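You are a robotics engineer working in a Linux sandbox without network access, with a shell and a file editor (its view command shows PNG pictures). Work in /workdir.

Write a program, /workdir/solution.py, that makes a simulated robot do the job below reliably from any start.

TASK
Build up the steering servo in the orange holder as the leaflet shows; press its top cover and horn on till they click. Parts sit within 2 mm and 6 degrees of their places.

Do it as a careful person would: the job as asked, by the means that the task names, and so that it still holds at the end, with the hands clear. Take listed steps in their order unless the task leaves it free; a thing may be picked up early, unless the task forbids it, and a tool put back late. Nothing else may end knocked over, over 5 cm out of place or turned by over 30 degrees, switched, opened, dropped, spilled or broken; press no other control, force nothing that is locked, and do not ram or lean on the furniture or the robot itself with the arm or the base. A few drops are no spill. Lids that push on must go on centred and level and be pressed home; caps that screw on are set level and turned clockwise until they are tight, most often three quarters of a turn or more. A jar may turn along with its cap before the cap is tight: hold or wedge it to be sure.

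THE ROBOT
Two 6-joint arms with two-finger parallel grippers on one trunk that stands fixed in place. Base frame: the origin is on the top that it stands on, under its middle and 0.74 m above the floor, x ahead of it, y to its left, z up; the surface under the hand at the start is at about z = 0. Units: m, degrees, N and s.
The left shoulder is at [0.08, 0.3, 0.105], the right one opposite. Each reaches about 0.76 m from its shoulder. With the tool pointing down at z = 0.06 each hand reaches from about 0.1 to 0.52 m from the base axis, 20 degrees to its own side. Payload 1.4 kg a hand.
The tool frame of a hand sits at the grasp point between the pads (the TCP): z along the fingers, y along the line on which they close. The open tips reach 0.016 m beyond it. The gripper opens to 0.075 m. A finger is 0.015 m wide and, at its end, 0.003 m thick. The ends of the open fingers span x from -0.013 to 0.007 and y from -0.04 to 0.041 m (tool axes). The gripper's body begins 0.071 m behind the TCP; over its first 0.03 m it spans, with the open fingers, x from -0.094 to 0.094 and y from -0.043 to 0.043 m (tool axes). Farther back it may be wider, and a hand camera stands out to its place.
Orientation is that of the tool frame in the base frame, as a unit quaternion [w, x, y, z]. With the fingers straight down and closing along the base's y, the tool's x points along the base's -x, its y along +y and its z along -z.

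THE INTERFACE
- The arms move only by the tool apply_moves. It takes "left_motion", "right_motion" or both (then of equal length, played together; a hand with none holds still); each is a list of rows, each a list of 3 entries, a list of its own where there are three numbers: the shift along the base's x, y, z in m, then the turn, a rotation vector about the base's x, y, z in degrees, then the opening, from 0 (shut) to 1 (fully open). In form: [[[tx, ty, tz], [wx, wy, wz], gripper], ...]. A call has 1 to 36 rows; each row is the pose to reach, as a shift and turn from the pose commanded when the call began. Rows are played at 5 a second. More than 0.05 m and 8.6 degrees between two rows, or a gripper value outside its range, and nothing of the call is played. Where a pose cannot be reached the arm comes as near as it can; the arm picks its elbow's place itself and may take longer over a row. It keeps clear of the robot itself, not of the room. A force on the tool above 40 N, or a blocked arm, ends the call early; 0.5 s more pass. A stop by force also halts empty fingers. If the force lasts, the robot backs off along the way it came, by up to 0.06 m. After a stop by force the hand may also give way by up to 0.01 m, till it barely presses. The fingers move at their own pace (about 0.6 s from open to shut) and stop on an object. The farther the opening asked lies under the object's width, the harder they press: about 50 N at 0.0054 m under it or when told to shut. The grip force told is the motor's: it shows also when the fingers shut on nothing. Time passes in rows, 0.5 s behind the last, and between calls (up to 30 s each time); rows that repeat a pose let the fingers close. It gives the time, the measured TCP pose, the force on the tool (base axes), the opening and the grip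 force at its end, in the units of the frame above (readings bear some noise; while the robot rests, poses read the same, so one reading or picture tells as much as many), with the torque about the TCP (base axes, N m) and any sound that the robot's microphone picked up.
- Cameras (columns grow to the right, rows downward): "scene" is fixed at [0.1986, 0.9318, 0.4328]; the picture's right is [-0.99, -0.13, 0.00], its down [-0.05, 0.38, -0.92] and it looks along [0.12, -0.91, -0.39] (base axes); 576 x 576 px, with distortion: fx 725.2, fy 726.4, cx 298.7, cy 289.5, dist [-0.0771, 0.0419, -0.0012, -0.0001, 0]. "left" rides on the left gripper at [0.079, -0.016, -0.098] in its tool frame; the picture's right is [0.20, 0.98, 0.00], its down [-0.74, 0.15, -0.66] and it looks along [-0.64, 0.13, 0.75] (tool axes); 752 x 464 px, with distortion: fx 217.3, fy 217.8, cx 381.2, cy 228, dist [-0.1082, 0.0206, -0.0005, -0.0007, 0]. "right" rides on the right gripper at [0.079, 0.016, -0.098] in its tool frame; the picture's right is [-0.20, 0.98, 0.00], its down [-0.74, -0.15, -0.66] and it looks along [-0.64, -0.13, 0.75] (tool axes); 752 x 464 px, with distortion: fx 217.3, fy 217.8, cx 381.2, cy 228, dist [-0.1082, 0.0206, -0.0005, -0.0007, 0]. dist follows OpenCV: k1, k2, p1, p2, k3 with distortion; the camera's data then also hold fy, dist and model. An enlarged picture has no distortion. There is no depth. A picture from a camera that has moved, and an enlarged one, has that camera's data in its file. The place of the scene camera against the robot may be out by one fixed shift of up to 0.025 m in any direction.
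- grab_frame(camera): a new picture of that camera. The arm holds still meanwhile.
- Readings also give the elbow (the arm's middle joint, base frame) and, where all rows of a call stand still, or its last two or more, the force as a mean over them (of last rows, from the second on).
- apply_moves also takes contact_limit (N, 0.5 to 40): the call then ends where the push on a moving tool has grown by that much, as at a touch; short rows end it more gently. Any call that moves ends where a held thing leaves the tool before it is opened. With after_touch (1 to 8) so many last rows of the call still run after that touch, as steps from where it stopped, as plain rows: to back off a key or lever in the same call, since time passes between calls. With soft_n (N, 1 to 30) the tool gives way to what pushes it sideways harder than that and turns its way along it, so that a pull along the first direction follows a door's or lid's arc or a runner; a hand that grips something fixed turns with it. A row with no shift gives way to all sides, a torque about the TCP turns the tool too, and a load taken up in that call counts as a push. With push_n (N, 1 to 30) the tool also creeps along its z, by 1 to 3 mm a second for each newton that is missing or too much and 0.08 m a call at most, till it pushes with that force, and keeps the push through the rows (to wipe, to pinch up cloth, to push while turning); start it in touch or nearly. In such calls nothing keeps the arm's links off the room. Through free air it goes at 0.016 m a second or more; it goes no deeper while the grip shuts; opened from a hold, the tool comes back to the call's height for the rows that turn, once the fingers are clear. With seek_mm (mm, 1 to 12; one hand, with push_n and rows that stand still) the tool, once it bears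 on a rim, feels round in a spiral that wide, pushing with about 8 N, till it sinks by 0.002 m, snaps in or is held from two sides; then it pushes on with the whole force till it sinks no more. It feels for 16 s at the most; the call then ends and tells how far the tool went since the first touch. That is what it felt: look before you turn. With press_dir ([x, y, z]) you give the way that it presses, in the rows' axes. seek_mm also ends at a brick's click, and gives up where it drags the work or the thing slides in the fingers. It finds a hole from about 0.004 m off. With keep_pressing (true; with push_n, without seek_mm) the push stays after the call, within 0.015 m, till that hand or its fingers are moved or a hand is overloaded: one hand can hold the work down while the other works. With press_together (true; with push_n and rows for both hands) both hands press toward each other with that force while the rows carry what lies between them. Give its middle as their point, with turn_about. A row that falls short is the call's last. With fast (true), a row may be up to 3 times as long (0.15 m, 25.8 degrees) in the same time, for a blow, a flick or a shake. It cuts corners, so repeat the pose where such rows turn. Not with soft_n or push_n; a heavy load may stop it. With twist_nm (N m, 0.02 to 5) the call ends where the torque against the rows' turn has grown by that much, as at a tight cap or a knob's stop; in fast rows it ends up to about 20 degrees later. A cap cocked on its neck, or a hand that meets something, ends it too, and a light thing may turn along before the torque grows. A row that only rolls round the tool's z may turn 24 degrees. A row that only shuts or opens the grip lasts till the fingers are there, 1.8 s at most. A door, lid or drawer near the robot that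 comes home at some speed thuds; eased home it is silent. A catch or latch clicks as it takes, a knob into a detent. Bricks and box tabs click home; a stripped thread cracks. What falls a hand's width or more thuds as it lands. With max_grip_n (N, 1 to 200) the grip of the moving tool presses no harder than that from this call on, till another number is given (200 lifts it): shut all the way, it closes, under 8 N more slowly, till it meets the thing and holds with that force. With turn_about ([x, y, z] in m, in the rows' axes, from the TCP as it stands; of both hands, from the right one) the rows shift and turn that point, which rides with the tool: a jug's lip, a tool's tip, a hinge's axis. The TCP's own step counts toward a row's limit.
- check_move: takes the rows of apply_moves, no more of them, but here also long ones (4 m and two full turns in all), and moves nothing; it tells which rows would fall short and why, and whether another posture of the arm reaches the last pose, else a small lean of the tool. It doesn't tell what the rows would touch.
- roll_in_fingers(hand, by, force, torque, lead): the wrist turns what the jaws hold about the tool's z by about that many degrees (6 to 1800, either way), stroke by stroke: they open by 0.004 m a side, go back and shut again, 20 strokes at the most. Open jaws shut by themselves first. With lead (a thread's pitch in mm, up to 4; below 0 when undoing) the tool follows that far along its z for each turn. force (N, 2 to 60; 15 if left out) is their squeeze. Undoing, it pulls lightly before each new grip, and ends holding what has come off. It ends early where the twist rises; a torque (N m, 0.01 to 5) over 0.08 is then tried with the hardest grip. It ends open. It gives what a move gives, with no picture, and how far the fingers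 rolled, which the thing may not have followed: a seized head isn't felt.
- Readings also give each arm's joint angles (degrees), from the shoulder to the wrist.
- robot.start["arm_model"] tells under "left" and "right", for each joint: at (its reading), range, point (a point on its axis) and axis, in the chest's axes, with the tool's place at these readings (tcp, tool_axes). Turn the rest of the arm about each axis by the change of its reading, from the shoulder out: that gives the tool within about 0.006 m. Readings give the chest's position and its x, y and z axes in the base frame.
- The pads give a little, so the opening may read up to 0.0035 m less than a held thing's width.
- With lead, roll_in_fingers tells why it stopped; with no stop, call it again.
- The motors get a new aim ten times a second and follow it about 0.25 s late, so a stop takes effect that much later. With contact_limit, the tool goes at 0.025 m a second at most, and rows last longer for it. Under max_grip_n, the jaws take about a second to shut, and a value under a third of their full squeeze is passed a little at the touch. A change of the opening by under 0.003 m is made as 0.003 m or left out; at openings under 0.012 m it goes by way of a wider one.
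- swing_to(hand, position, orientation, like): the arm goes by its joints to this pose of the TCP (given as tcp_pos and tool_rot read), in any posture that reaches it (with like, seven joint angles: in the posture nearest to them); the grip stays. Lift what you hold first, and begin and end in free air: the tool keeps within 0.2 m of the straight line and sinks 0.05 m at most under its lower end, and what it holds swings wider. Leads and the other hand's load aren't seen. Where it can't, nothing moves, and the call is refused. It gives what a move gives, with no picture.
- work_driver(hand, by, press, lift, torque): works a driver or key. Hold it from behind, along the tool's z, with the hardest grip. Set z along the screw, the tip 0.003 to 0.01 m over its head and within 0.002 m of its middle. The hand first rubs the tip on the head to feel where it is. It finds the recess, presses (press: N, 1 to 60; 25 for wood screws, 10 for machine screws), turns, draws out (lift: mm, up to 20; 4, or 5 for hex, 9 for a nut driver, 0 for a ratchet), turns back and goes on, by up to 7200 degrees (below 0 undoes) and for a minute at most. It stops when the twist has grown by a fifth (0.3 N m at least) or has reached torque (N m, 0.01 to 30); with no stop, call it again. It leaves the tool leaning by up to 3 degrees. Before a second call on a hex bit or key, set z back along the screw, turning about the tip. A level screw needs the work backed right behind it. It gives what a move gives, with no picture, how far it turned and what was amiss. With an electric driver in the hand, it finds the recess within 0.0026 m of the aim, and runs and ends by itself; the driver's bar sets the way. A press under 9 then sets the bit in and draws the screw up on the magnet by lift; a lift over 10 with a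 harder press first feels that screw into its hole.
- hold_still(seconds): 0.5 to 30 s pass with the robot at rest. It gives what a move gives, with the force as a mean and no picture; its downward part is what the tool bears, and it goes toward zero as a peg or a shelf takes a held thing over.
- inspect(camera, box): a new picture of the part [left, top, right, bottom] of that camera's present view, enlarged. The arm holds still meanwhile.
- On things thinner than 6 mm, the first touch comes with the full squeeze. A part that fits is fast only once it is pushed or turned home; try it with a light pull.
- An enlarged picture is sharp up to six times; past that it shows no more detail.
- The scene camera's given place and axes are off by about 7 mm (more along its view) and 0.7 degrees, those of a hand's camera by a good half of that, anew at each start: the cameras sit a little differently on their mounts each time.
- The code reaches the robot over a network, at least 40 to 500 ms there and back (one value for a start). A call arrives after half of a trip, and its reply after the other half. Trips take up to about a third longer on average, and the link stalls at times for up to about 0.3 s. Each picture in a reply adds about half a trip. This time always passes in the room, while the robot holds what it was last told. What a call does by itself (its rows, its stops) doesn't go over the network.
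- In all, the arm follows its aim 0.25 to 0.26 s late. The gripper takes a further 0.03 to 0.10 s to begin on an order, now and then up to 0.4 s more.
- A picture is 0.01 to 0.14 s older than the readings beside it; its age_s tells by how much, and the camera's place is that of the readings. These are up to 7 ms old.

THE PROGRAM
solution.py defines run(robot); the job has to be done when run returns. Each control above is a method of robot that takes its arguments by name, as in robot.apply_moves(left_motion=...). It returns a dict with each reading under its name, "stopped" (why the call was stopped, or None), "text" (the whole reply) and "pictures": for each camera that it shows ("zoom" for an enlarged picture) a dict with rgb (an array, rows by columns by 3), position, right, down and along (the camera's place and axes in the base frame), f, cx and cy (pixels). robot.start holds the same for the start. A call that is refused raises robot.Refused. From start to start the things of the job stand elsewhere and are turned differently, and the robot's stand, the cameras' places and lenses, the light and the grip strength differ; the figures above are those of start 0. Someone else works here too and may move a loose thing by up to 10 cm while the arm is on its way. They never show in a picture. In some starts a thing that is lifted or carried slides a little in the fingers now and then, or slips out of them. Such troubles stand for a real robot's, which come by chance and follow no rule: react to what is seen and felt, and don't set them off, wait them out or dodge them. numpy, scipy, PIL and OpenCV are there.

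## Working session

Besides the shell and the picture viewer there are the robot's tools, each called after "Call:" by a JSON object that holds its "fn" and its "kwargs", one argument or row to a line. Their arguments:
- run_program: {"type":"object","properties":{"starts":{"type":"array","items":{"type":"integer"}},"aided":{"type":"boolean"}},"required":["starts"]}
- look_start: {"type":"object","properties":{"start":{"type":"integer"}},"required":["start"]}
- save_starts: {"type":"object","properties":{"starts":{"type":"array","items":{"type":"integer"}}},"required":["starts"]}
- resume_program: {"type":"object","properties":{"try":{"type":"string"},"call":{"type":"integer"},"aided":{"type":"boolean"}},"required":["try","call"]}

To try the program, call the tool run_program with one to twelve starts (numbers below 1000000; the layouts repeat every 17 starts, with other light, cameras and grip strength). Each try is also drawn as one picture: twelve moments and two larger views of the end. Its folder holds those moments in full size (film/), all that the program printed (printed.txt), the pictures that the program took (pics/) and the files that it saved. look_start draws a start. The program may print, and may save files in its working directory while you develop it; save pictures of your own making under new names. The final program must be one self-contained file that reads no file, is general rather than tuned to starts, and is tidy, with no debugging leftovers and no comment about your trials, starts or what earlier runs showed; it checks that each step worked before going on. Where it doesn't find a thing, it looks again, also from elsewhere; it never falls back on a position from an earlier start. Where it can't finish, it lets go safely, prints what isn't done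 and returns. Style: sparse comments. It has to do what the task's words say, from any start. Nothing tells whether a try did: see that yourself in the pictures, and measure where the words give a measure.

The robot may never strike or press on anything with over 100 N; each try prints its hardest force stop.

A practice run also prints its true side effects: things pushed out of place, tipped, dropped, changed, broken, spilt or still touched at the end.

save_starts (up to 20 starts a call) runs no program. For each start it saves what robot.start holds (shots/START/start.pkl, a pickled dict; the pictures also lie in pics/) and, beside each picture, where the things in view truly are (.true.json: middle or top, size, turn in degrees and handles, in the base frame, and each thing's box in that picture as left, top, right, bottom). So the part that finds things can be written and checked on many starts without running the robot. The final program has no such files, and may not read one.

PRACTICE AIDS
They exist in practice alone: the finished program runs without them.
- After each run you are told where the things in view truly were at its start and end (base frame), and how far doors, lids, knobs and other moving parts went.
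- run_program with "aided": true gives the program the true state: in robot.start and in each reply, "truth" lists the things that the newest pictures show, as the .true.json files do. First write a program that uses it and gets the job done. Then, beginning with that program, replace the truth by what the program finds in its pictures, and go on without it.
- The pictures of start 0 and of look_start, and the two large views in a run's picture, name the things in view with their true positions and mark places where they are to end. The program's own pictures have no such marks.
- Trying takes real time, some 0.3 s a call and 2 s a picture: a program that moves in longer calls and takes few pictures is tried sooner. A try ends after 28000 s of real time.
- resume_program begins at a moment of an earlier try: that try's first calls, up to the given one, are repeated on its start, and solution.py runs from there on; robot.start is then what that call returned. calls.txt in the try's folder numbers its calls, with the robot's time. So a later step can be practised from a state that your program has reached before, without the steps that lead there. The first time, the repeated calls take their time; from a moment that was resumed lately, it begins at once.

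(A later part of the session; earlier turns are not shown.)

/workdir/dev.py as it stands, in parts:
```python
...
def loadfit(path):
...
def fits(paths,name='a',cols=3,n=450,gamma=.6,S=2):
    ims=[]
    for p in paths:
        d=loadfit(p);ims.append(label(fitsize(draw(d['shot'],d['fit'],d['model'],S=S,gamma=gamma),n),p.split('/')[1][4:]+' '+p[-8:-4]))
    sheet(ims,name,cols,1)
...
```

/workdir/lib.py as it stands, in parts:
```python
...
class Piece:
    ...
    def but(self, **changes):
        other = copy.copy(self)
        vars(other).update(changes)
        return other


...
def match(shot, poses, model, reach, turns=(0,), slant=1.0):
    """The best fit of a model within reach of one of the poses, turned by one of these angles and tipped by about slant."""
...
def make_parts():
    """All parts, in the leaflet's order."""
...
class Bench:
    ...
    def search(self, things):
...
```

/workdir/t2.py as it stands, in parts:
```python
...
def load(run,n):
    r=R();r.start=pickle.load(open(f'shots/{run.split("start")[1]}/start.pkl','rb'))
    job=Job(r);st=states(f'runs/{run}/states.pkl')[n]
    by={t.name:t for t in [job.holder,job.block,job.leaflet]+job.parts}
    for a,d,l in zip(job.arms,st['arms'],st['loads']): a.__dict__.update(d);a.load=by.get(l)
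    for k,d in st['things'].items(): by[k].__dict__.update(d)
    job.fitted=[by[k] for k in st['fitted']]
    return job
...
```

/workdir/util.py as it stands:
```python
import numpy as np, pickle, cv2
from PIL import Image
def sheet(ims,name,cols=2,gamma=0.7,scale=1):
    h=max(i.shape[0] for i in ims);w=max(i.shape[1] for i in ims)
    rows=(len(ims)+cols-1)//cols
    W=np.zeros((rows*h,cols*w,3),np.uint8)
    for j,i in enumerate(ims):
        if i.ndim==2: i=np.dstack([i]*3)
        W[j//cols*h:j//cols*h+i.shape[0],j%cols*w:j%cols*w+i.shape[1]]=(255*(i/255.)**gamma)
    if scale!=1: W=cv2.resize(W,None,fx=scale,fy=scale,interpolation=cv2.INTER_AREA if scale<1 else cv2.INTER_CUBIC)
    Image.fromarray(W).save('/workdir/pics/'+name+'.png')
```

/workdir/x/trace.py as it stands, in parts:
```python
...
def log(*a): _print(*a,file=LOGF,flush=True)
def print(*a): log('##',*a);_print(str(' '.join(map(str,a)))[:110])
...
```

```bash
cd /workdir && cat src/f_job.py
```

```text
# ---------------------------------------------------------------- the job

PAD = np.array([2.0, 0.0, 13.0])
PROBES = ((0, 0), (0, 0), (-1, 0), (1, 0), (-2, 0), (2, 0), (0, 0.8), (0, -0.8), (-3, 0), (3, 0))
BACK_LEANS, STEEP_LEANS = (-8, -16, -24), range(-36, 45, 8)
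GEAR_PROPPED = 136  # the tilt of a gear that rests on its rim and its hub, halfway from upside down
TRIES = 12

Grasp = collections.namedtuple('Grasp', 'rating arm width gap yaw lean')


def righting(held, rest=0):
    """The lean of the hand that brings the tilt of its load nearest to rest, and the tilt that it then has."""
    leans = range(STEEP_LEANS[0], STEEP_LEANS[-1] + 1, 2)
    return min(((lean, tilt(hand((0, 0, 0), 0, lean) @ held)) for lean in leans), key=lambda o: abs(o[1] - rest))


class Job(Bench):

    def grasp(self, part, pose, yaw, lean):
        """The tool pose that holds a part lying at this pose, with the fingertips off what is under it."""
        T = hand(carry(pose, (0, 0, part.height)), yaw, lean) @ frame(None, -PAD)
        floor = part.bottom(pose) - (6 if part.pegged else 0)
        return raised(T, max(floor - carry(T, finger_points(0))[:, 2].min(), -2 if tilt(pose) > 4 else 0))

    def access(self, arm, part, pose, width, yaw, lean):
        """The margin of a grasp, less if the camera cannot watch it, and the fingers' gap, which is narrow in a tight place."""
        T, floor, gap = self.grasp(part, pose, yaw, lean), part.bottom(pose), min(width + 14, FULL_GAP)
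        spare = [part] + (self.fitted if floor > DECK - 3 else [])
        margin = self.comfort(arm, T, gap, spare, floor)
        if -10 < margin < -1:
            margin, gap = max((margin, gap), (min(self.comfort(arm, T, width + 5, spare, floor) - 1, -1), width + 5))
        return margin if margin < -5 or self.in_sight(arm, T, carry(pose, part.middle), part) else -5 + 0.1 * margin, gap

    def best_seating(self, arm, part, held, width):
        """The margin and the pose of the best way to turn a held part on its seat. A hand that leans far cannot press."""
        if width != part.across or part.clicks and not -12 < righting(held)[0] < 20:
            return -20, None
        seat, facing = self.seat(part), heading(inv(held) @ frame(DOWN))
        if part.period >= 45:
            turns = np.arange(0, 360, part.period)
        else:
            turns = [a - facing for a in range(0, 360, 15) if abs(wrap(a, 180)) <= part.leeway]
        options = []
        for a in turns:
            pose = seat @ flat(0, 0, 0, a)
            margin = self.comfort(arm, pose @ inv(held), part.across + 7, [part, self.holder] + self.fitted, lift=part.stroke + 18)
            options.append((margin - 0.02 * abs(wrap(a + facing, 180)) - 0.5 * (abs(wrap(a + facing)) > 90), pose))
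        return max(options, key=lambda o: o[0])

    def rate(self, arm, part, pose, width, yaws, lean):
        """The best of these grasps. Below zero the part cannot go straight to its seat."""
        ahead = azimuth(arm, pose[:3, 3])
        options = [(*self.access(arm, part, pose, width, a, lean), a) for a in yaws]
        take, gap, yaw = max((margin - 0.005 * abs(wrap(a - ahead)), gap, a) for margin, gap, a in options)
        held = inv(self.grasp(part, pose, yaw, lean)) @ pose
        if take <= -10:
            rating = take - 400
        elif tilt(pose) > 4:
            last_lean, left = righting(held)
            rating = 4 * min(take, 3) - 100 - 0.5 * left - 0.05 * abs(lean - last_lean) - 0.02 * abs(lean)
        else:
            put = self.best_seating(arm, part, held, width)[0]
            rating = take - 200 if take <= 0 else take - 100 if put <= 1 else 20 + min(take, put) + 0.1 * (take + put)
            rating -= 0.2 * abs(lean) + 3 * (lean < 0) + 3 * (width == LENGTH)
        failures = sum(g.arm is arm and abs(wrap(g.yaw - yaw)) < 20 and abs(g.lean - lean) < 10 for g in part.tried)
        return Grasp(rating - (arm is not self.arms[0]) - 6 * failures, arm, width, gap, yaw, lean)

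    def plan(self, part, pose):
        grasps = []
        for arm, width, lean in itertools.product(self.arms, part.widths(pose), STEEP_LEANS if tilt(pose) > 4 else LEANS + BACK_LEANS):
            square = part.yaw(pose, width)
            yaws = azimuth(arm, pose[:3, 3]) + np.arange(-105, 106, 15) if square is None else (square, square + 180)
            for choice in [yaws] if square is None and tilt(pose) <= 4 else zip(yaws):
                grasps.append(self.rate(arm, part, pose, width, choice, lean))
        return max(grasps, key=lambda g: g.rating)

    def approach(self, part):
        """Brings an open hand over a part, and follows if that has been moved."""
        for _ in range(5):
            rating, arm, part.width, gap, yaw, lean = grasp = self.plan(part, part.pose)
            if rating < -390:
                part.lose(part.pose)
                raise Trouble(f'the {part.name} is out of reach')
            self.prepare(arm)
            arm.grip, before, base = gap, part.pose, self.block if part.pegged else part
            self.travel(arm, column(arm, self.grasp(part, part.pose, yaw, lean))[-1])
            if part.tumbled:
                self.orient(arm, part.pose[:3, 3])
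            if not self.locate(arm, base):
                base.lose(base.pose)
                raise Trouble(f'the {base.name} is not where it was')
            moved = twist(inv(before) @ part.pose)
            if norm(moved[:3]) < 8 and (norm(moved[3:]) < 5 or not part.boxy):
                break
        part.tried.append(grasp)
        return grasp

    def touch_down(self, arm, way):
        """Goes down till the hand bears lightly, by this way at the most."""
        firm, lowest = max(arm.lag, 1.5) + 3, arm.pose[2, 3] - way
        while arm.lag < firm and arm.pose[2, 3] > lowest:
            arm.step((0, 0, -2), pace=2)

    def surround(self, arm, part, yaw, lean):
        """Gets the fingers round a part, looking at it after each step. Close to what it lies on, they go the last bit by feel."""
        goal = self.grasp(part, part.pose, yaw, lean)
        by_feel = 4 * (not part.pegged and carry(goal, finger_points(0))[:, 2].min() < part.bottom(part.pose) + 2)
        arm.line(raised(goal, 34 if part.tumbled else 22), pace=20)
        for attempt in range(9):
            turns = part.turns if part.period < 45 and not attempt else (0,)
            if not self.sight(arm, part, turns=turns, doubt=NEAR) and not self.sight(arm, part, None, 9, part.turns, NEAR):
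                if not (part.tumbled and attempt) and self.in_sight(arm, arm.pose, carry(part.pose, part.middle), part):
                    part.lose(part.pose)
                    raise Trouble(f'the {part.name} is not where it was')
            if part.yaw(part.pose, part.width) is not None:
                yaw += wrap(part.yaw(part.pose, part.width) - yaw, 180)
            goal = raised(self.grasp(part, part.pose, yaw, lean), by_feel)
            miss = twist(inv(goal) @ arm.pose)
            if (np.abs(miss[:3] - [0, 0, 0.3]) < np.array([1.5, 0.8, 1.0]) + (0.25 if part.tumbled else 0.1) * attempt).all():
                return self.touch_down(arm, 1.5 * by_feel)
            if arm.lag > 12:
                break
            d, turn = arm.toward(goal)
            arm.step(d + [0, 0, 0 if attempt else arm.lag], turn)
        part.lose(part.pose)
        raise Trouble(f'cannot get the fingers round the {part.name}')

    def take(self, part):
        _, arm, _, gap, yaw, lean = self.approach(part)
        self.surround(arm, part, yaw, lean)
        arm.set_gap(0, 2 if part.give and not part.pegged else part.force)
        if part.tumbled and arm.gap > 4 + part.give:
            part.width = min(arm.gap + 1, part.width + 3)
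        if not -1.6 - part.give < arm.gap + 1 - part.width < 1.6:
            arm.set_gap(gap)
            part.lose(part.pose)
            raise Trouble(f'the fingers missed the {part.name}')
        stood = inv(arm.pose) @ part.pose
        off_middle = carry(stood, (0, 0, part.height))[1]
        part.held, part.pegged, arm.load, arm.clicked = shifted(stood, (0, -off_middle, 0)), False, part, False
        arm.step((0, 0, 14), pace=4)
        return arm

    def check_load(self, arm):
        """Sees how the part sits in the fingers."""
        part, arm.load = arm.load, None
        shot = arm.zoom(carry(part.held, part.points), 6)
        arm.load, model = part, part.gripped(arm.gap)
        fit = match(shot, [inv(arm.mount) @ part.held], model, 3, slant=3)
        if fit.quality < 0.7:
            grip = frame(None, PAD)
            tipped = [inv(arm.mount) @ grip @ frame(rot(v)) @ inv(grip) @ part.held
                      for v in grid((0, -10, 10) if part.width < 30 else [0], range(-24, 25, 8), [0])]
            other = match(shot, tipped, model, 8, part.turns if part.period <= 45 else (0,), 4)
            fit = other if other.quality > fit.quality + 0.08 else fit
        if fit.quality > 0.5:
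            part.held = arm.mount @ fit.T
        return fit

    def gauge(self, arm, seat):
        """How far the load is from its seat."""
        if not self.sight(arm, self.holder, doubt=FIXED) and not self.locate(arm, self.holder, FIXED):
            raise Trouble('cannot make out the holder')
        return (arm.pose @ arm.load.held)[:3, 3] - seat[:3, 3]

    def bring(self, arm, seat):
        """Takes the load to just above its guide."""
        part = arm.load
        self.ferry(arm, raised(seat, part.stroke + 20) @ inv(part.held))
        if not self.locate(arm, self.holder, FIXED):
            raise Trouble('cannot make out the holder')
        if part.period < 45:
            seat = flat(*seat[:3, 3], heading(arm.pose @ part.held))
        return seat

    def line_up(self, arm, seat):
        """Centres the load 3 mm over its guide."""
        part = arm.load
        hover = raised(seat, part.stroke + 3)
        for attempt in range(12):
            miss = self.gauge(arm, hover)
            if attempt and norm(miss[:2]) < 0.4 + 0.07 * attempt and -2 < miss[2] < 3:
                return
            d, turn = arm.toward(hover @ inv(part.held))
            arm.swoop(d * (1 if norm(miss) > 3 else 0.8 if attempt < 3 else 0.5), turn)
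        raise Trouble(f'cannot line up the {part.name}')

    def lower(self, arm, seat):
        """Lowers the load till it, or the fingertips, bear lightly; False if it is stopped short."""
        part, free = arm.load, arm.lag
        arm.step((0, 0, -10), pace=2)
        for _ in range(20):
            miss, push = self.gauge(arm, seat), arm.lag - free
            if miss[2] < 1.2 or part.clicks and arm.clicked:
                return True
            if push > 4.5:
                self.check_load(arm)
                tips = max(-carry(inv(part.held), finger_points(0))[:, 2].min(), 0)
                return (arm.pose @ part.held)[2, 3] - seat[2, 3] < max(tips + 3.5, 0 if part.clicks else 0.4 * part.stroke)
            sink = min(7, miss[2] + 4) - max(push, 0) + 1.5 * (push > 2.5)
            arm.step(np.r_[-miss[:2] * (1 if norm(miss[:2]) > 1 else 0.5), -sink], pace=2)
        return False

    def insert(self, arm, seat):
        """Threads the load on. The camera is least sure along its view, so a new try starts a little along that."""
        part = arm.load
        for probe in PROBES:
            self.check_load(arm)
            target = shifted(seat, rot([0, 0, heading(arm.pose @ frame(DOWN))]) @ np.r_[probe, 0])
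            self.line_up(arm, target)
            if self.lower(arm, target):
                return True
            arm.step((0, 0, seat[2, 3] + part.stroke + 6 - (arm.pose @ part.held)[2, 3] + arm.lag), pace=5)
        return False

    def press(self, arm):
        """Pushes the load down in small steps, keeping the hand from tipping, till it clicks."""
        touch, upright = arm.moved(), arm.pose
        for most in (22, 30):
            while not arm.clicked and arm.force[2] < most and arm.lag < 1.8 * most:
                arm.step((0, 0, -3), arm.toward(upright)[1] * 0.7, pace=1.5)
            arm.line(touch, pace=4)
            if arm.clicked:
                return True
        return False

    def release(self, arm):
        arm.load = None
        if arm.lag > 2:
            arm.step((0, 0, arm.lag - 1.5), pace=5)
        arm.set_gap(arm.gap + 8)
        arm.step((0, 0, 25), pace=8)

    def check_seat(self, arm, part, seat):
        """Sees that a part that was let go sits on its seat."""
        for _ in range(3):
            if not self.sight(arm, self.holder, doubt=FIXED):
                self.locate(arm, self.holder, FIXED)
            if self.seated(arm, part, seat):
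                return
            arm.grip = FULL_GAP
            arm.step((0, 0, 12))
        part.lose(seat)
        raise Trouble(f'the {part.name} is not down on its seat')

    def free_spots(self, arm):
        """Poses on the bare mat at which the load can be set down as upright as may be, those between the arms first."""
        part = arm.load
        lean, left = righting(part.held)
        if left > 85 and part.period < 45:
            lean = righting(part.held, GEAR_PROPPED)[0]
        things = [thing for thing in self.things if thing is not part]
        spots = [p for p in grid(range(160, 461, 30), range(-300, 301, 30), [0]) if min(t.distance(p[None]) for t in things) > 60]
        for p in sorted(spots, key=lambda p: norm(p - [260, 0, 0])):
            poses = [hand((0, 0, 0), yaw, lean) @ part.held for yaw in range(0, 360, 30)]
            poses = [shifted(T, p - [*carry(T, part.middle)[:2], part.bottom(T)]) for T in poses]
            clear = max(-carry(poses[0] @ inv(part.held), finger_points(0))[:, 2].min(), 0)
            margins = [self.comfort(arm, raised(T, clear) @ inv(part.held), part.width + 7, [part]) for T in poses]
            for i in np.argsort(margins)[::-1][:12 if part.boxy and not part.tumbled else 1]:
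                if margins[i] > (-1 if part.tumbled else 4):
                    yield poses[i]

    def set_down(self, arm, spots):
        """Puts the load down at the first of these spots that is seen to be bare."""
        part, covered = arm.load, []
        for pose in itertools.islice((T for T in spots if all(norm(T[:2, 3] - p) > 35 for p in covered)), 8):
            goal = pose @ inv(part.held)
            self.travel(arm, column(arm, goal)[-1])
            if View(arm).cover(pose[None, :3, 3] * [1, 1, 0], np.r_[ring(20, 0), ring(45, 0)])[0] < 0.1:
                self.orient(arm, pose[:3, 3])
                arm.line(raised(goal, 18), pace=15)
                self.touch_down(arm, 40)
                if part.tumbled:
                    part.lose(pose)
                else:
                    part.pose = level(pose, 0)
                self.release(arm)
                return
            covered.append(pose[:2, 3])
        raise Trouble(f'there is no room for the {part.name}')

    def mount(self, part):
        """Fits a part; False if it was only set down for a better grasp."""
        arm = next((arm for arm in self.arms if arm.load is part), None)
        if not arm:
            self.search([self.block] * part.pegged + [part])
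            if part in self.fitted:
                return True
            arm = self.take(part)
        if part.tumbled:
            self.set_down(arm, self.free_spots(arm))
            return False
        margin, seat = self.best_seating(arm, part, part.held, part.width)
        if margin > -1:
            seat = self.bring(arm, seat)
            if self.insert(arm, seat) and (not part.clicks or self.press(arm)):
                part.pose = seat
                if part.clicks:
                    self.fitted.append(part)
                self.release(arm)
                if not part.clicks:
                    self.check_seat(arm, part, seat)
                return True
            print(f'the {part.name} does not go home')
        self.set_down(arm, (pose for least, most in ((25, 40), (5, 200)) for pose in itertools.islice(self.free_spots(arm), most)
                            if self.plan(part, level(pose, 0))[0] > least))
        return False

    def back_off(self):
        for arm in self.arms:
            if arm.dropped:
                arm.load.lose(arm.pose @ arm.load.held)
                arm.load = None
            if not arm.load and not arm.grip:
                arm.set_gap(arm.gap + 8)
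            self.rise(arm)

    def insist(self, step, *arguments):
        for attempt in range(TRIES):
            try:
                if attempt:
                    self.back_off()
                if step(*arguments) is not False:
                    return True
            except (Trouble, ValueError, cv2.error) as trouble:
                print(trouble)
        return False

    def build(self):
        if self.insist(self.survey):
            for part in self.parts:
                if not self.insist(self.mount, part):
                    break

    def unload(self):
        self.back_off()
        for arm in self.arms:
            if arm.load:
                self.set_down(arm, self.free_spots(arm))

    def leave(self):
        self.insist(self.unload)
        for arm in self.arms:
            self.insist(self.park, arm)


def run(robot):
    job = Job(robot)
    job.build()
    job.leave()
    missing = [part.name for part in job.parts if part not in job.fitted]
    print('Not done: ' + ', '.join(missing) if missing else 'The servo is built.')
```

```bash
cd /workdir && cat dev.py && cat x/trace.py && cat x/safe.py && cat ev.py && ls runs | tail -30 && grep -n -i "seal" runs/041_start62/log.txt | head -60
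```

```text
from lib import *
from util import *
import json,glob,pickle
np.set_printoptions(precision=2,suppress=True,linewidth=170)
def loadpic(path):
    d=json.load(open(path[:-4]+'.json'));d['rgb']=np.array(Image.open(path).convert('RGB'));return d
def draw(shot,T,model,crop=True,S=1,im=None,gamma=.7):
    if im is None:
        im=(255*(shot.rgb/255.)**gamma).astype(np.uint8)
        im=cv2.resize(im,None,fx=S,fy=S,interpolation=cv2.INTER_CUBIC)
    outs=seek_edges(shot,T,model,3)
    for o in outs:
        for uv,off,w in zip(o['uv'],o['off'],o['w']):
            c=(0,255,255) if abs(off)<1.5 and w>.1 else (255,0,255)
            cv2.circle(im,tuple(np.round(((uv+.5)*S-.5)*16).astype(int).tolist()),12,c,-1,cv2.LINE_AA,4)
    for p in shot.hidden: cv2.polylines(im,[np.int32(np.clip(p*S,-5e3,5e3))],True,(255,255,0))
    if crop and outs:
        uv=np.concatenate([o['uv'] for o in outs])*S;a=np.maximum(uv.min(0)-15*S,0).astype(int);b=(uv.max(0)+15*S).astype(int)
        im=im[a[1]:b[1],a[0]:b[0]]
    return im
def fitsize(im,n):
    s=n/max(im.shape[:2]);return cv2.resize(im,None,fx=s,fy=s,interpolation=cv2.INTER_AREA if s<1 else cv2.INTER_CUBIC)
def label(im,t):
    im=np.ascontiguousarray(im);cv2.putText(im,t,(3,14),0,.45,(255,255,255),1,cv2.LINE_AA);return im
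from scipy.spatial import cKDTree
def bundle(views,mk,dims,free,reaches=(6,4,3,2,2),sig=3,ps=(3,3,3,3,3,3)):
    dims=dict(dims);d0=np.array([dims[k] for k in free]);Ts=[T for s,T in views];T0=list(Ts)
    for reach in reaches:
        n=len(free);Js=[];offs=[];ws=[];names=[]
        M=mk(dims);Ms=[mk({**dims,k:dims[k]+.01}) for k in free]
        for v,(s,_) in enumerate(views):
            T=Ts[v]
            for o in seek_edges(s,T,M,reach):
                k=M.index(o['piece']);P=M[k].P
                if M[k].loop: idx=cKDTree((P+np.roll(P,-1,0))/2).query(o['X'])[1];a,b,t=idx,(idx+1)%len(P),.5
                else:
                    i,_=s.hull(T,P);A=P[i];E=np.roll(A,-1,0)-A
                    tt=np.clip(((o['X'][:,None]-A)*E).sum(2)/((E*E).sum(1)+1e-12),0,1);j=norm(A+E*tt[...,None]-o['X'][:,None],axis=2).argmin(1)
                    a,b,t=i[j],np.roll(i,-1)[j],tt[np.arange(len(j)),j][:,None]
                J=np.zeros((len(o['X']),n+6*len(views)))
                for i,m in enumerate(Ms):
                    D=m[k].P-P;J[:,i]=((s.project(T,o['X']+D[a]*(1-t)+D[b]*t)-o['uv'])*o['N']).sum(1)/.01
                for i,d in enumerate(np.eye(6)*.01): J[:,n+6*v+i]=((s.project(nudge(T,d),o['X'])-o['uv'])*o['N']).sum(1)/.01
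                Js.append(J);offs.append(o['off']);ws.append(o['w']);names+= [o['piece'].name or str(k)]*len(J)
        J=np.concatenate(Js);off=np.concatenate(offs);w0=np.concatenate(ws);x=np.zeros(J.shape[1]);names=np.array(names)
        pr=np.r_[np.full(n,1/sig**2),np.tile(np.array(ps,float)**-2,len(views))];e=np.r_[np.array([dims[k] for k in free])-d0,np.concatenate([twist(inv(a)@b) for a,b in zip(T0,Ts)])]
        for c in np.geomspace(reach,max(reach/4,.6),8):
            w=w0/(1+((off-J@x)/c)**2)**2/c**2;H=J.T@(J*w[:,None])+np.diag(pr);x=np.linalg.solve(H,J.T@(w*off)-pr*e)
        for i,k in enumerate(free): dims[k]+=x[i]
        Ts=[nudge(T,x[n+6*v:n+6*v+6]) for v,T in enumerate(Ts)]
    sd=np.sqrt(np.diag(np.linalg.inv(H)))
    print(' '.join(f'{k}={dims[k]:.2f}({sd[i]:.2f})' for i,k in enumerate(free)))
    r=off-J@x
    print(' '.join(f'{k}:{np.mean((abs(r[names==k])<1.2)&(w0[names==k]>.1)):.2f}/{np.median(abs(r[names==k])):.2f}' for k in np.unique(names)))
    return dims,Ts
def loadfit(path):
    d=pickle.load(open(path,'rb'));s=Shot.__new__(Shot);s.__dict__.update(d['shot']);s.rgb=cv2.imdecode(d['png'],1)
    r, g, b = cv2.split(cv2.GaussianBlur(s.rgb.astype(np.float32), (0, 0), 0.7));t = r + g + b + 30
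    s.ch = np.dstack([np.log(t), (r - g) / t, (g - b) / t]);d['shot']=s
    M=[]
    for m in d['model']:
        p=Piece.__new__(Piece);p.glossy=False;p.__dict__.update(m);p.face=m.get('face',0 if m.get('hides') else 1);M.append(p)
    d['model']=M
    return d
def fits(paths,name='a',cols=3,n=450,gamma=.6,S=2):
    ims=[]
    for p in paths:
        d=loadfit(p);ims.append(label(fitsize(draw(d['shot'],d['fit'],d['model'],S=S,gamma=gamma),n),p.split('/')[1][4:]+' '+p[-8:-4]))
    sheet(ims,name,cols,1)
import re
def index(runs):
    """(path, part, kind, q) of every logged fit"""
    out=[]
    for d in sorted(sum((glob.glob(f'runs/{r}_start*') for r in runs),[])):
        part=None;L=open(d+'/log.txt').read().split('\n')
        for i,l in enumerate(L):
            if l.startswith('== plan'): part=l[8:].split(' (')[0]
            m=re.search(r' f(\d+) q=([\d.]+)',l)
            if not m or l.startswith('  !'): continue
            if l.startswith('    load'): name,kind=part,'held'
            else:
                name=re.match(r'  [lr] (.*?) (ok|NO)',l).group(1);kind='seated' if L[i+1].startswith('    set '+name) else 'free'
            out.append((f'{d}/f{int(m.group(1)):03d}.pkl',name,kind,float(m.group(2))))
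    return out
import pickle,time,copy,os,sys
from PIL import Image
np.set_printoptions(precision=2,suppress=True,linewidth=170)
_print=print
LOGF=open('log.txt','w')
def log(*a): _print(*a,file=LOGF,flush=True)
def print(*a): log('##',*a);_print(str(' '.join(map(str,a)))[:110])
def xyz(T): return f'({T[0,3]:.1f},{T[1,3]:.1f},{T[2,3]:.1f} yaw {heading(T):.1f} tilt {tilt(T):.1f})'
NPIC=[0];LAST=[None]
_match=match
DEPTH=[0]
def match(shot,T,model,*a,**k):
    DEPTH[0]+=1;f=_match(shot,T,model,*a,**k);DEPTH[0]-=1
    if DEPTH[0]: return f
    if LAST[0] is None or LAST[0].shot is not shot: NPIC[0]+=1
    elif LAST[0].count*LAST[0].quality>f.count*f.quality: return f
    LAST[0]=f
    ok,jpg=cv2.imencode('.jpg',shot.rgb,[cv2.IMWRITE_JPEG_QUALITY,97]);d=dict(shot.__dict__);d.pop('ch');d['rgb']=None
    pickle.dump(dict(shot=d,png=jpg,T=T,a=a,k=k,fit=f.T,model=[p.__dict__ for p in model]),open('f%03d.pkl'%NPIC[0],'wb'))
    return f
def shares(f): return f'f{NPIC[0]:03d} q={f.quality:.2f} n={f.count} ['+' '.join(f'{k}:{v:.2f}' for k,v in sorted(f.share.items()))+']'
def hook(cls,name,after,before=None):
    old=getattr(cls,name,None)
    if old is None: return
    def new(self,*a,**k):
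        if before: before(self,*a,**k)
        try: r=old(self,*a,**k)
        except Trouble as e:
            log('  !',name,e,shares(LAST[0]) if LAST[0] else '');raise
        after(self,r,*a,**k);return r
    setattr(cls,name,new)
def nothing(*a,**k): pass
hook(Bench,'measure',lambda s,r,arm,t,*a,**k:log(f'  {arm.side[0]} {t.name} {"ok" if r else "NO"}',xyz(arm.camera@LAST[0].T),shares(LAST[0])))
hook(Job,'plan',lambda s,r,part,pose,*a,**k:log('== plan',part.name,xyz(pose),round(r[0],1),r[1].side,np.array(r[2:],float),'call',s.arms[0].robot.n))
hook(Job,'gauge',lambda s,r,arm,seat:log('    at',rot([0,0,-heading(arm.pose@frame(DOWN))])@r,'tilt %.1f'%tilt(arm.pose@arm.load.held),'lag %.1f'%arm.lag,'f %.1f'%arm.force[2]))
hook(Job,'lower',lambda s,r,arm,*a:log('    lowered',r),lambda s,arm,*a:log('    lower, call',arm.robot.n))
hook(Bench,'comb',lambda s,r,arm,part,*a:log('    comb',r,xyz(part.pose) if r else ''),lambda s,arm,part,*a:log('    combing',part.last,'call',arm.robot.n))
hook(Job,'check_load',lambda s,r,arm,*a,**k:log('    load',arm.load.held[:3,3],'change',twist(inv(arm.was)@arm.load.held),shares(r),'gap %.1f'%arm.gap),lambda s,arm,*a,**k:setattr(arm,'was',arm.load.held))
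hook(Job,'check_seat',lambda s,r,arm,part,*a:log('    set',part.name))
hook(Job,'take',lambda s,r,part,*a:log('    took',part.held[:3,3],'gap %.1f'%r.gap,'call',r.robot.n))
hook(Job,'press',lambda s,r,arm:log('    pressed',r,arm.force,'lag %.1f'%arm.lag))
hook(Job,'set_down',lambda s,r,arm,*a:log('    set down'))
hook(Bench,'survey',lambda s,r:log('== survey',*[f'{t.name} {xyz(t.pose)}' for t in things(s) if t.pose is not None and not getattr(t,'pegged',None)]))
hook(Bench,'track',lambda s,r,arm,part,*a:log(f'  {arm.side[0]} track {"ok" if r else "NO"}',xyz(part.pose),shares(LAST[0])))
hook(Bench,'examine',lambda s,r,part,p:log('    examined',p,'->',r.place,'q %.2f m %.0f'%(r.quality,r.merit),xyz(r.pose) if r.pose is not None else ''))
def pack(s):
    d=dict(s.__dict__);d.pop('ch');d['rgb']=cv2.imencode('.jpg',s.rgb,[cv2.IMWRITE_JPEG_QUALITY,97])[1];return d
_recognise=recognise
def recognise(part,looks,p,reach):
    f=_recognise(part,looks,p,reach)
    if reach>10 and len(looks)>1: NPIC[0]+=1;pickle.dump(dict(part=part.name,p=p,looks=[(pack(s),c) for s,c in looks]),open('r%03d.pkl'%NPIC[0],'wb'));log('      r%03d'%NPIC[0])
    if len(looks)==1 and f.quality>.5: log('      peek',p,'->',f.place,'q %.2f m %.0f tilt %.0f'%(f.quality,f.merit,tilt(f.pose)))
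    return f
hook(Arm,'calibrate',lambda s,r:log('  calibrate',s.side,s.calibrated))
def called(s,r,control,**k):
    extra=[l for l in r['text'].split('\n') if not l.startswith(('time','left_','right_','chest','left joints','right joints','stops so far')) and 'f, cx and cy' not in l]
    if control=='apply_moves' and extra or r.get('heard'): log('    >> call',s.robot.n,extra,r.get(s.side+'_tcp_pos'),r.get(s.side+'_opening'))
hook(Arm,'call',called)
class Counting:
    """Counts calls and keeps the job's state after each, for resumed tries."""
    def __init__(s,r): s.r=r;s.n=0;s.start=r.start;s.Refused=r.Refused;s.job=None;s.f=open('states.pkl','wb')
    def __getattr__(s,k):
        def call(**kw):
            if s.job is not None: pickle.dump((s.n,state(s.job)),s.f);s.f.flush()
            s.n+=1;return getattr(s.r,k)(**kw)
        return call
def things(j): return [j.holder,j.block,j.leaflet]+j.parts
def state(j):
    return dict(arms=[{k:v for k,v in a.__dict__.items() if k not in('robot','wide','load','reply')} for a in j.arms],
      loads=[a.load.name if a.load else None for a in j.arms],fitted=[p.name for p in j.fitted],
      things={t.name:{k:v for k,v in t.__dict__.items() if k in('pose','held','pegged','last','width')} for t in things(j)})
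def restore(j,path,n):
    f=open(path,'rb')
    while True:
        k,st=pickle.load(f)
        if k==n: break
    by={t.name:t for t in things(j)}
    for a,d,l in zip(j.arms,st['arms'],st['loads']): a.__dict__.update(d);a.load=by.get(l)
    for k,d in st['things'].items(): by[k].__dict__.update(d)
    j.fitted=[by[k] for k in st['fitted']]
_init=Bench.__init__
def init(self,robot):
    robot=Counting(robot);_init(self,robot);robot.job=self
Bench.__init__=init
_run=run
def run(robot):
    import traceback
    try: _run(robot)
    except Exception as e: log(traceback.format_exc());_print('CRASH',repr(e)[:100])
import sys,re,glob
import numpy as np
run=sys.argv[1]
for d in sorted(glob.glob(f'runs/{run}_start*'),key=lambda s:int(s.split('start')[1])):
    print('=====',d.split('/')[-1]);part='';last=''
    for l in open(d+'/log.txt'):
        l=l.rstrip()
        if l.startswith('== plan'): part=l[8:].split(' (')[0]
        show=l.startswith('##') or '>> call' in l and 'snap' not in l
        m=re.search(r'change \[([^\]]*)\].* q=([\d.]+)',l)
        if m:
            v=np.array(m.group(1).split(),float)
            show=np.abs(v[:3]).max()>1.5 or np.abs(v[3:5]).max()>5 or float(m.group(2))<.7
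        if show and l!=last: print(f'{part[:6]:6}',re.sub(r' +',' ',l)[:170]);last=l
034_start38
034_start39
034_start40
034_start41
034_start42
034_start43
035_start39
036_start39
037_start42
038_start44
038_start45
038_start46
038_start47
038_start48
038_start49
038_start50
038_start51
038_start52
038_start53
040_start45
041_start54
041_start55
041_start56
041_start57
041_start58
041_start59
041_start60
041_start62
041_start65
041_start67
229:== plan dust seal (402.1,207.2,20.0 yaw -170.6 tilt 0.0) 34.2 left [16.   30.   29.84  0.  ] call 293
231:  l dust seal ok (401.9,203.5,19.1 yaw -171.6 tilt 0.2) f130 q=1.00 n=136 [lip:1.00 rim:1.00]
232:  l dust seal ok (402.0,203.3,19.5 yaw -172.0 tilt 0.1) f131 q=0.95 n=144 [lip:0.93 rim:0.96]
233:  l dust seal ok (401.8,203.7,19.6 yaw -172.6 tilt 0.1) f132 q=0.97 n=146 [lip:0.93 rim:0.98]
293:  l dust seal ok (310.1,82.7,75.9 yaw 21.6 tilt 0.4) f163 q=0.82 n=78 [lip:0.47 rim:0.90]
294:    set dust seal
```

```bash
cd /workdir && cat > sb.py <<'EOF'
from dev import *
import sys
rows=[]
for d in sorted(glob.glob('runs/038_start*')+glob.glob('runs/041_start*')+glob.glob('runs/034_start*')):
    L=open(d+'/log.txt').read().split('\n');part=None;first=True
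    for i,l in enumerate(L):
        if l.startswith('== plan'): part=l[8:].split(' (')[0]
        if l.startswith('    took'): first=True
        if part=='dust seal' and l.startswith('    load') and first:
            first=False
            m=re.search(r' f(\d+) q=([\d.]+).*gap ([\d.]+)',l)
            rows.append((f'{d}/f{int(m.group(1)):03d}.pkl',float(m.group(3)),l))
pickle.dump(rows,open('sb.pkl','wb'))
for p,g,l in rows: print(p[5:],re.sub(' +',' ',l)[:150])
fits([r[0] for r in rows[8:20]],cols=4,n=380,S=2)
EOF
python3 sb.py
```

```text
034_start35/f165.pkl  load [ 1.86 0.08 17.62] change [-0.1 -0.35 -0.46 -0.45 0.24 1.97] f165 q=0.93 n=95 [lip:0.88 rim:0.94] gap 13.9
034_start38/f153.pkl  load [ 2.92 -0.01 10.23] change [ 0.48 0.53 1.19 -0.71 -0.48 -0.48] f153 q=0.88 n=94 [lip:0.82 rim:0.90] gap 15.1
034_start40/f167.pkl  load [-2.25 1.24 18.61] change [-3.05 4.63 -3.5 -2.58 -1.75 -0.33] f167 q=0.72 n=57 [lip:0.42 rim:0.83] gap 15.0
034_start41/f170.pkl  load [ 4.37 -0.04 13.5 ] change [ 0.69 -0.32 0.63 -0.14 -0.11 -0.24] f170 q=0.97 n=108 [lip:0.91 rim:1.00] gap 15.2
034_start42/f284.pkl  load [ 0.56 0.23 18.26] change [-0.21 0.43 0.25 1.15 -1.75 -4.68] f284 q=0.70 n=63 [lip:0.69 rim:0.71] gap 11.8
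034_start43/f157.pkl  load [ 0.8 0.21 19.15] change [ 0.92 0.65 -2.21 0.3 -0.89 0.16] f157 q=0.95 n=105 [lip:0.85 rim:0.98] gap 15.5
038_start44/f161.pkl  load [ 3.27 -0.06 12.35] change [ 1.03 0.59 1.58 -0.57 0.06 -0.45] f161 q=0.96 n=97 [lip:0.85 rim:1.00] gap 14.9
038_start45/f123.pkl  load [ 1.39 -0.12 9.35] change [ 1.29 0.6 2.05 0.45 -0.15 -0.03] f123 q=0.94 n=98 [lip:0.89 rim:0.96] gap 14.8
038_start46/f122.pkl  load [ 4.8 -0. 11.75] change [ 0.04 -1.48 2.1 -0.91 0.62 -0.23] f122 q=0.99 n=112 [lip:0.97 rim:1.00] gap 15.0
038_start47/f122.pkl  load [ 3.93 -0.24 13.85] change [ 0.49 0.57 1.22 0.21 -0.22 -0.86] f122 q=0.95 n=110 [lip:0.93 rim:0.96] gap 15.2
038_start48/f116.pkl  load [ 2.49 -0.07 11.96] change [ 0.58 -0.45 1.56 0.09 -0.52 -0.62] f116 q=0.99 n=107 [lip:0.98 rim:1.00] gap 15.2
038_start49/f162.pkl  load [ 3.22 -0.02 11.48] change [ 0.6 -0.72 1.75 0.07 0.63 -0.43] f162 q=0.89 n=91 [lip:0.73 rim:0.96] gap 15.2
038_start50/f127.pkl  load [ 3.49 -0.08 13.29] change [ 0.14 -0.28 1.21 -0.72 0.08 0.09] f127 q=0.99 n=102 [lip:0.96 rim:1.00] gap 15.2
038_start51/f139.pkl  load [ 2.34 -0.14 10.9 ] change [ 0.55 -0.89 1.72 -0.39 -0.8 -0.92] f139 q=0.91 n=105 [lip:0.87 rim:0.93] gap 14.9
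038_start52/f133.pkl  load [ 3.95 -0.05 13.82] change [ 1. -0.41 1.12 0.42 -0.24 0.42] f133 q=0.95 n=114 [lip:0.92 rim:0.97] gap 15.2
038_start53/f135.pkl  load [ 2.1 0.06 11.35] change [ 1.26 0.36 1.83 0.18 -0.01 0.42] f135 q=0.97 n=105 [lip:0.95 rim:0.98] gap 14.9
041_start54/f131.pkl  load [ 3.03 -0.12 10.65] change [ 0.65 -1.19 1.65 -0.36 -0.44 -1.14] f131 q=0.98 n=114 [lip:0.97 rim:0.98] gap 15.0
041_start55/f141.pkl  load [ 1.66 0.07 12.33] change [-0.01 -0.12 0.17 0.62 0.03 0.33] f141 q=0.91 n=103 [lip:0.75 rim:0.97] gap 15.2
041_start56/f124.pkl  load [ 2.19 0.06 11.65] change [ 0.78 0.76 1.36 0.38 0.18 -0.56] f124 q=0.91 n=101 [lip:0.93 rim:0.91] gap 15.2
041_start57/f128.pkl  load [ 1.83 0.26 11.87] change [-0.33 0.03 0.2 0.17 -0.22 0.12] f128 q=0.74 n=67 [lip:0.55 rim:0.82] gap 15.2
041_start58/f134.pkl  load [ 1.74 0.17 10.55] change [ 0.78 -0.92 1.96 -3.61 3.28 1.07] f134 q=0.92 n=110 [lip:0.92 rim:0.92] gap 15.1
041_start59/f132.pkl  load [ 2.37 -0.16 9.65] change [ 0.51 -1.03 2.24 0.32 -2.05 -1.15] f132 q=0.95 n=102 [lip:0.98 rim:0.94] gap 14.8
041_start60/f133.pkl  load [ 2.22 0.12 10.82] change [ 0.02 -0.43 2.18 -1.08 -0.37 0.4 ] f133 q=0.92 n=91 [lip:0.86 rim:0.94] gap 15.1
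041_start62/f134.pkl  load [ 2.96 -0.23 11.01] change [ 1.23 0.76 2.53 -0.15 -1.64 -1.03] f134 q=0.98 n=113 [lip:0.97 rim:0.98] gap 14.8
041_start65/f124.pkl  load [ 2.47 -0.1 12.3 ] change [ 0.12 -0.97 1.15 0.23 -0.29 -0.49] f124 q=0.91 n=95 [lip:0.89 rim:0.92] gap 15.1
041_start67/f131.pkl  load [ 2.45 -0.16 10.09] change [ 0.37 -1.18 1.53 -0.54 0.79 -0.95] f131 q=0.99 n=102 [lip:1.00 rim:0.98] gap 15.1
```

View /workdir/pics/a.png

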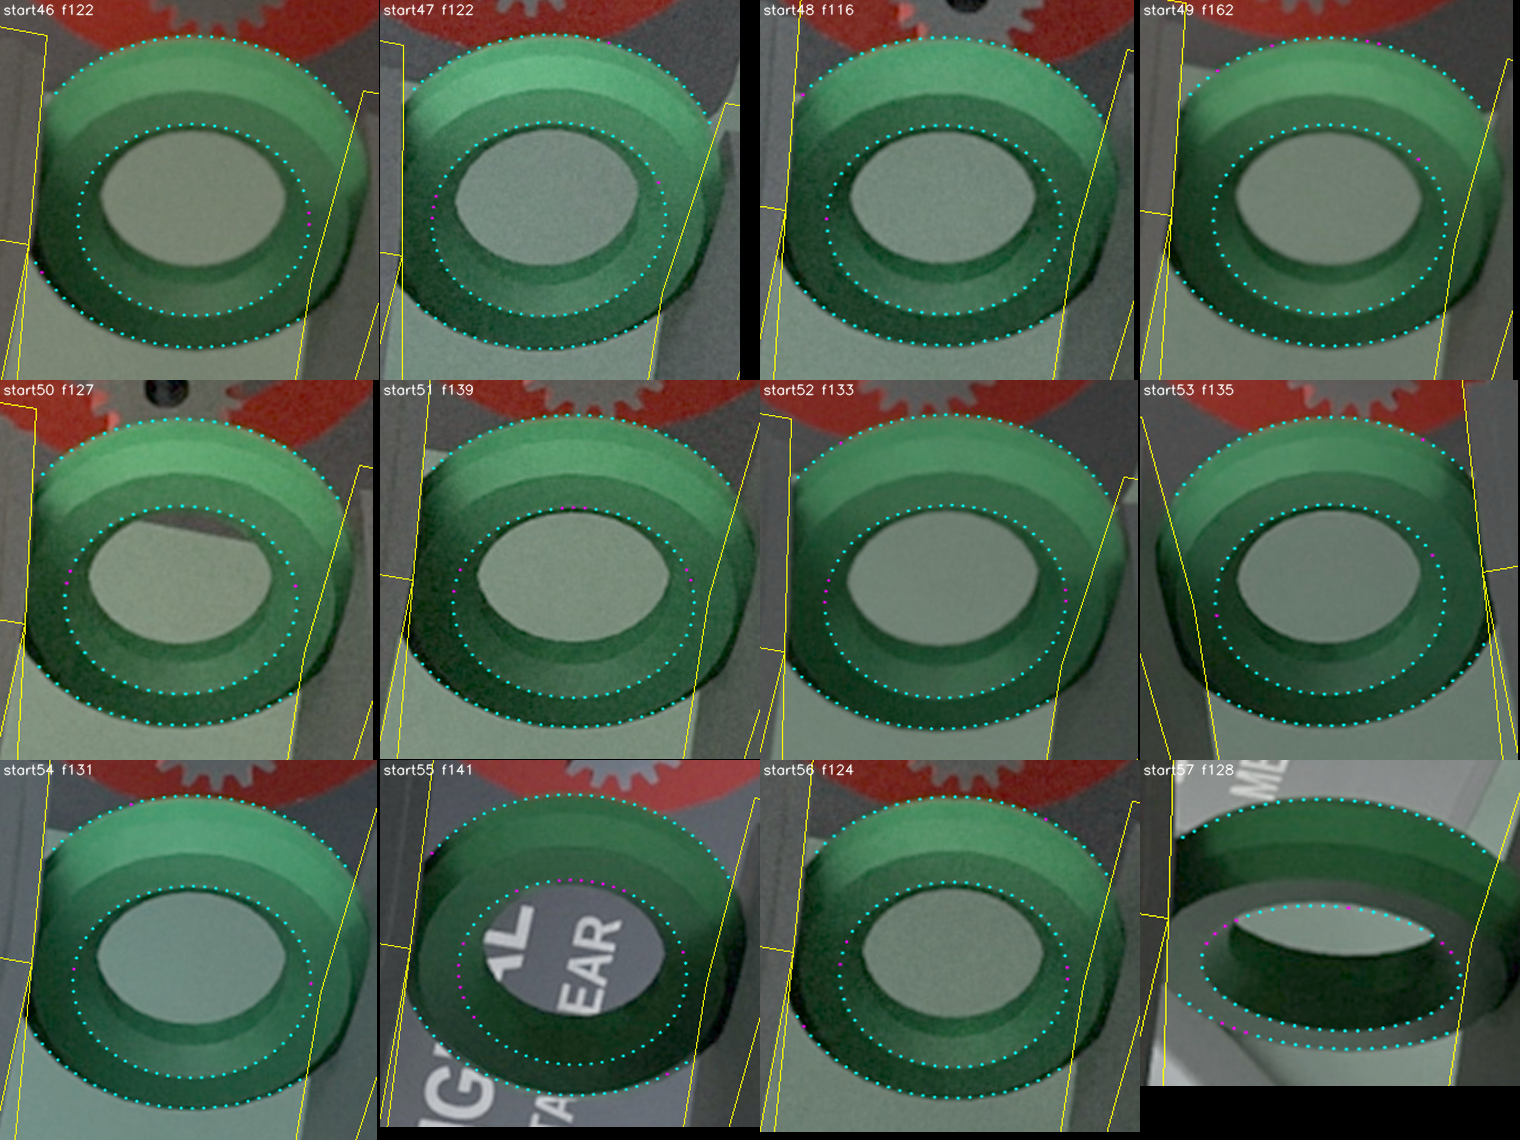

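```bash
cd /workdir && cat > sb2.py <<'EOF'
from dev import *
rows=pickle.load(open('sb.pkl','rb'))
seal=make_parts()[7]
res={}
for p,g,l in rows:
    d=loadfit(p);T=d['T'][0] if len(d['T'])==1 else None
    if T is None: continue
    P=np.concatenate([m.P for m in seal.model]);Q=np.concatenate([m.P for m in d['model']])
    A=np.linalg.lstsq(np.c_[P,np.ones(len(P))],Q,rcond=None)[0][:3]
    w,V=np.linalg.eigh((A+A.T)/2);y=V[:,0];s=w[0]
    if s>.999: y=T[0,:3]*[1,1,0];y/=norm(y)
    x=np.cross(y,[0,0,1]);x/=norm(x)
    ray=T[:3,3]/norm(T[:3,3]);line=f'{p[5:]:22} g {g:.1f} '
    for name,(sy,sx) in dict(cur=(s,1),none=(1,1),bulge=(s,1+(1-s)*.9),g1=(min((g+1.1)/16,1),1),g1b=(min((g+1.1)/16,1),1+.9*max(0,1-(g+1.1)/16))).items():
        M=np.eye(3)+(sy-1)*np.outer(y,y)+(sx-1)*np.outer(x,x)
        f=match(d['shot'],[T],[m.but(P=m.P@M) for m in seal.model],3,slant=3)
        dd=(f.T[:3,3]-T[:3,3])@ray;res.setdefault(name,[]).append((g,dd,f.quality))
        line+=f' {name} {dd:5.1f}/{f.quality:.2f}'
    print(line)
for k,v in res.items():
    v=np.array(v);v=v[v[:,0]>14.5];print(k,v.mean(0),v.std(0))
EOF
python3 sb2.py
```

```text
034_start35/f165.pkl   g 13.9  cur  -0.3/0.91 none   0.3/0.59 bulge   3.1/0.96 g1   0.5/0.83 g1b   3.3/0.92
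034_start38/f153.pkl   g 15.1  cur  -1.7/0.78 none  -1.3/0.76 bulge  -1.5/0.80 g1  -1.3/0.76 g1b  -1.3/0.76
034_start41/f170.pkl   g 15.2  cur  -1.0/0.90 none  -1.0/0.90 bulge  -1.0/0.90 g1  -1.0/0.90 g1b  -1.0/0.90
034_start42/f284.pkl   g 11.8  cur  -0.1/0.79 none  -0.4/0.38 bulge  -0.2/0.36 g1  -1.0/0.60 g1b  -0.9/0.46
034_start43/f157.pkl   g 15.5  cur   2.5/0.95 none   2.5/0.95 bulge   2.5/0.95 g1   2.5/0.95 g1b   2.5/0.95
038_start44/f161.pkl   g 14.9  cur  -2.6/0.89 none  -1.5/0.86 bulge  -2.0/0.92 g1  -1.5/0.86 g1b  -1.5/0.86
038_start45/f123.pkl   g 14.8  cur  -3.1/0.94 none  -2.1/0.93 bulge  -2.1/0.94 g1  -2.4/0.93 g1b  -2.1/0.95
038_start46/f122.pkl   g 15.0  cur  -2.9/0.97 none  -2.3/0.99 bulge  -2.4/0.95 g1  -2.3/0.99 g1b  -2.3/0.99
038_start47/f122.pkl   g 15.2  cur  -1.7/0.90 none  -1.7/0.90 bulge  -1.7/0.90 g1  -1.7/0.90 g1b  -1.7/0.90
038_start48/f116.pkl   g 15.2  cur  -2.1/0.96 none  -2.1/0.96 bulge  -2.1/0.96 g1  -2.1/0.96 g1b  -2.1/0.96
038_start49/f162.pkl   g 15.2  cur  -2.8/0.87 none  -2.8/0.87 bulge  -2.8/0.87 g1  -2.8/0.87 g1b  -2.8/0.87
038_start50/f127.pkl   g 15.2  cur  -1.5/0.98 none  -1.5/0.98 bulge  -1.5/0.98 g1  -1.5/0.98 g1b  -1.5/0.98
038_start51/f139.pkl   g 14.9  cur  -2.1/0.95 none  -1.1/0.93 bulge  -1.3/0.95 g1  -1.1/0.93 g1b  -1.1/0.93
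038_start52/f133.pkl   g 15.2  cur  -2.3/0.95 none  -2.3/0.95 bulge  -2.3/0.95 g1  -2.3/0.95 g1b  -2.3/0.95
038_start53/f135.pkl   g 14.9  cur  -2.3/0.96 none  -1.2/0.96 bulge  -1.7/0.97 g1  -1.2/0.96 g1b  -1.2/0.96
041_start54/f131.pkl   g 15.0  cur  -2.3/0.98 none  -1.9/0.94 bulge  -1.8/0.97 g1  -1.9/0.94 g1b  -1.9/0.94
041_start55/f141.pkl   g 15.2  cur   0.4/0.88 none   0.4/0.88 bulge   0.4/0.88 g1   0.4/0.88 g1b   0.4/0.88
041_start56/f124.pkl   g 15.2  cur  -2.2/0.92 none  -2.2/0.92 bulge  -2.2/0.92 g1  -2.2/0.92 g1b  -2.2/0.92
041_start57/f128.pkl   g 15.2  cur   0.2/0.81 none   0.2/0.81 bulge   0.2/0.81 g1   0.2/0.81 g1b   0.2/0.81
041_start58/f134.pkl   g 15.1  cur   0.1/0.67 none   0.4/0.66 bulge   0.3/0.69 g1   0.4/0.66 g1b   0.4/0.66
041_start59/f132.pkl   g 14.8  cur  -3.4/0.85 none  -2.1/0.85 bulge  -2.4/0.89 g1  -2.5/0.86 g1b  -2.3/0.86
041_start60/f133.pkl   g 15.1  cur  -1.4/0.79 none  -1.0/0.79 bulge  -1.4/0.94 g1  -1.0/0.79 g1b  -1.0/0.79
041_start62/f134.pkl   g 14.8  cur  -2.7/0.89 none  -1.8/0.92 bulge  -2.0/0.91 g1  -1.9/0.94 g1b  -1.6/0.94
041_start65/f124.pkl   g 15.1  cur  -2.3/0.96 none  -2.0/0.91 bulge  -2.0/0.96 g1  -2.0/0.91 g1b  -2.0/0.91
041_start67/f131.pkl   g 15.1  cur  -2.3/0.97 none  -2.1/0.95 bulge  -2.0/0.97 g1  -2.1/0.95 g1b  -2.1/0.95
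cur [15.08 -1.72  0.9 ] [0.17 1.34 0.08]
none [15.08 -1.33  0.9 ] [0.17 1.18 0.08]
bulge [15.08 -1.43  0.91] [0.17 1.18 0.07]
g1 [15.08 -1.36  0.9 ] [0.17 1.2  0.08]
g1b [15.08 -1.32  0.9 ] [0.17 1.18 0.08]
```

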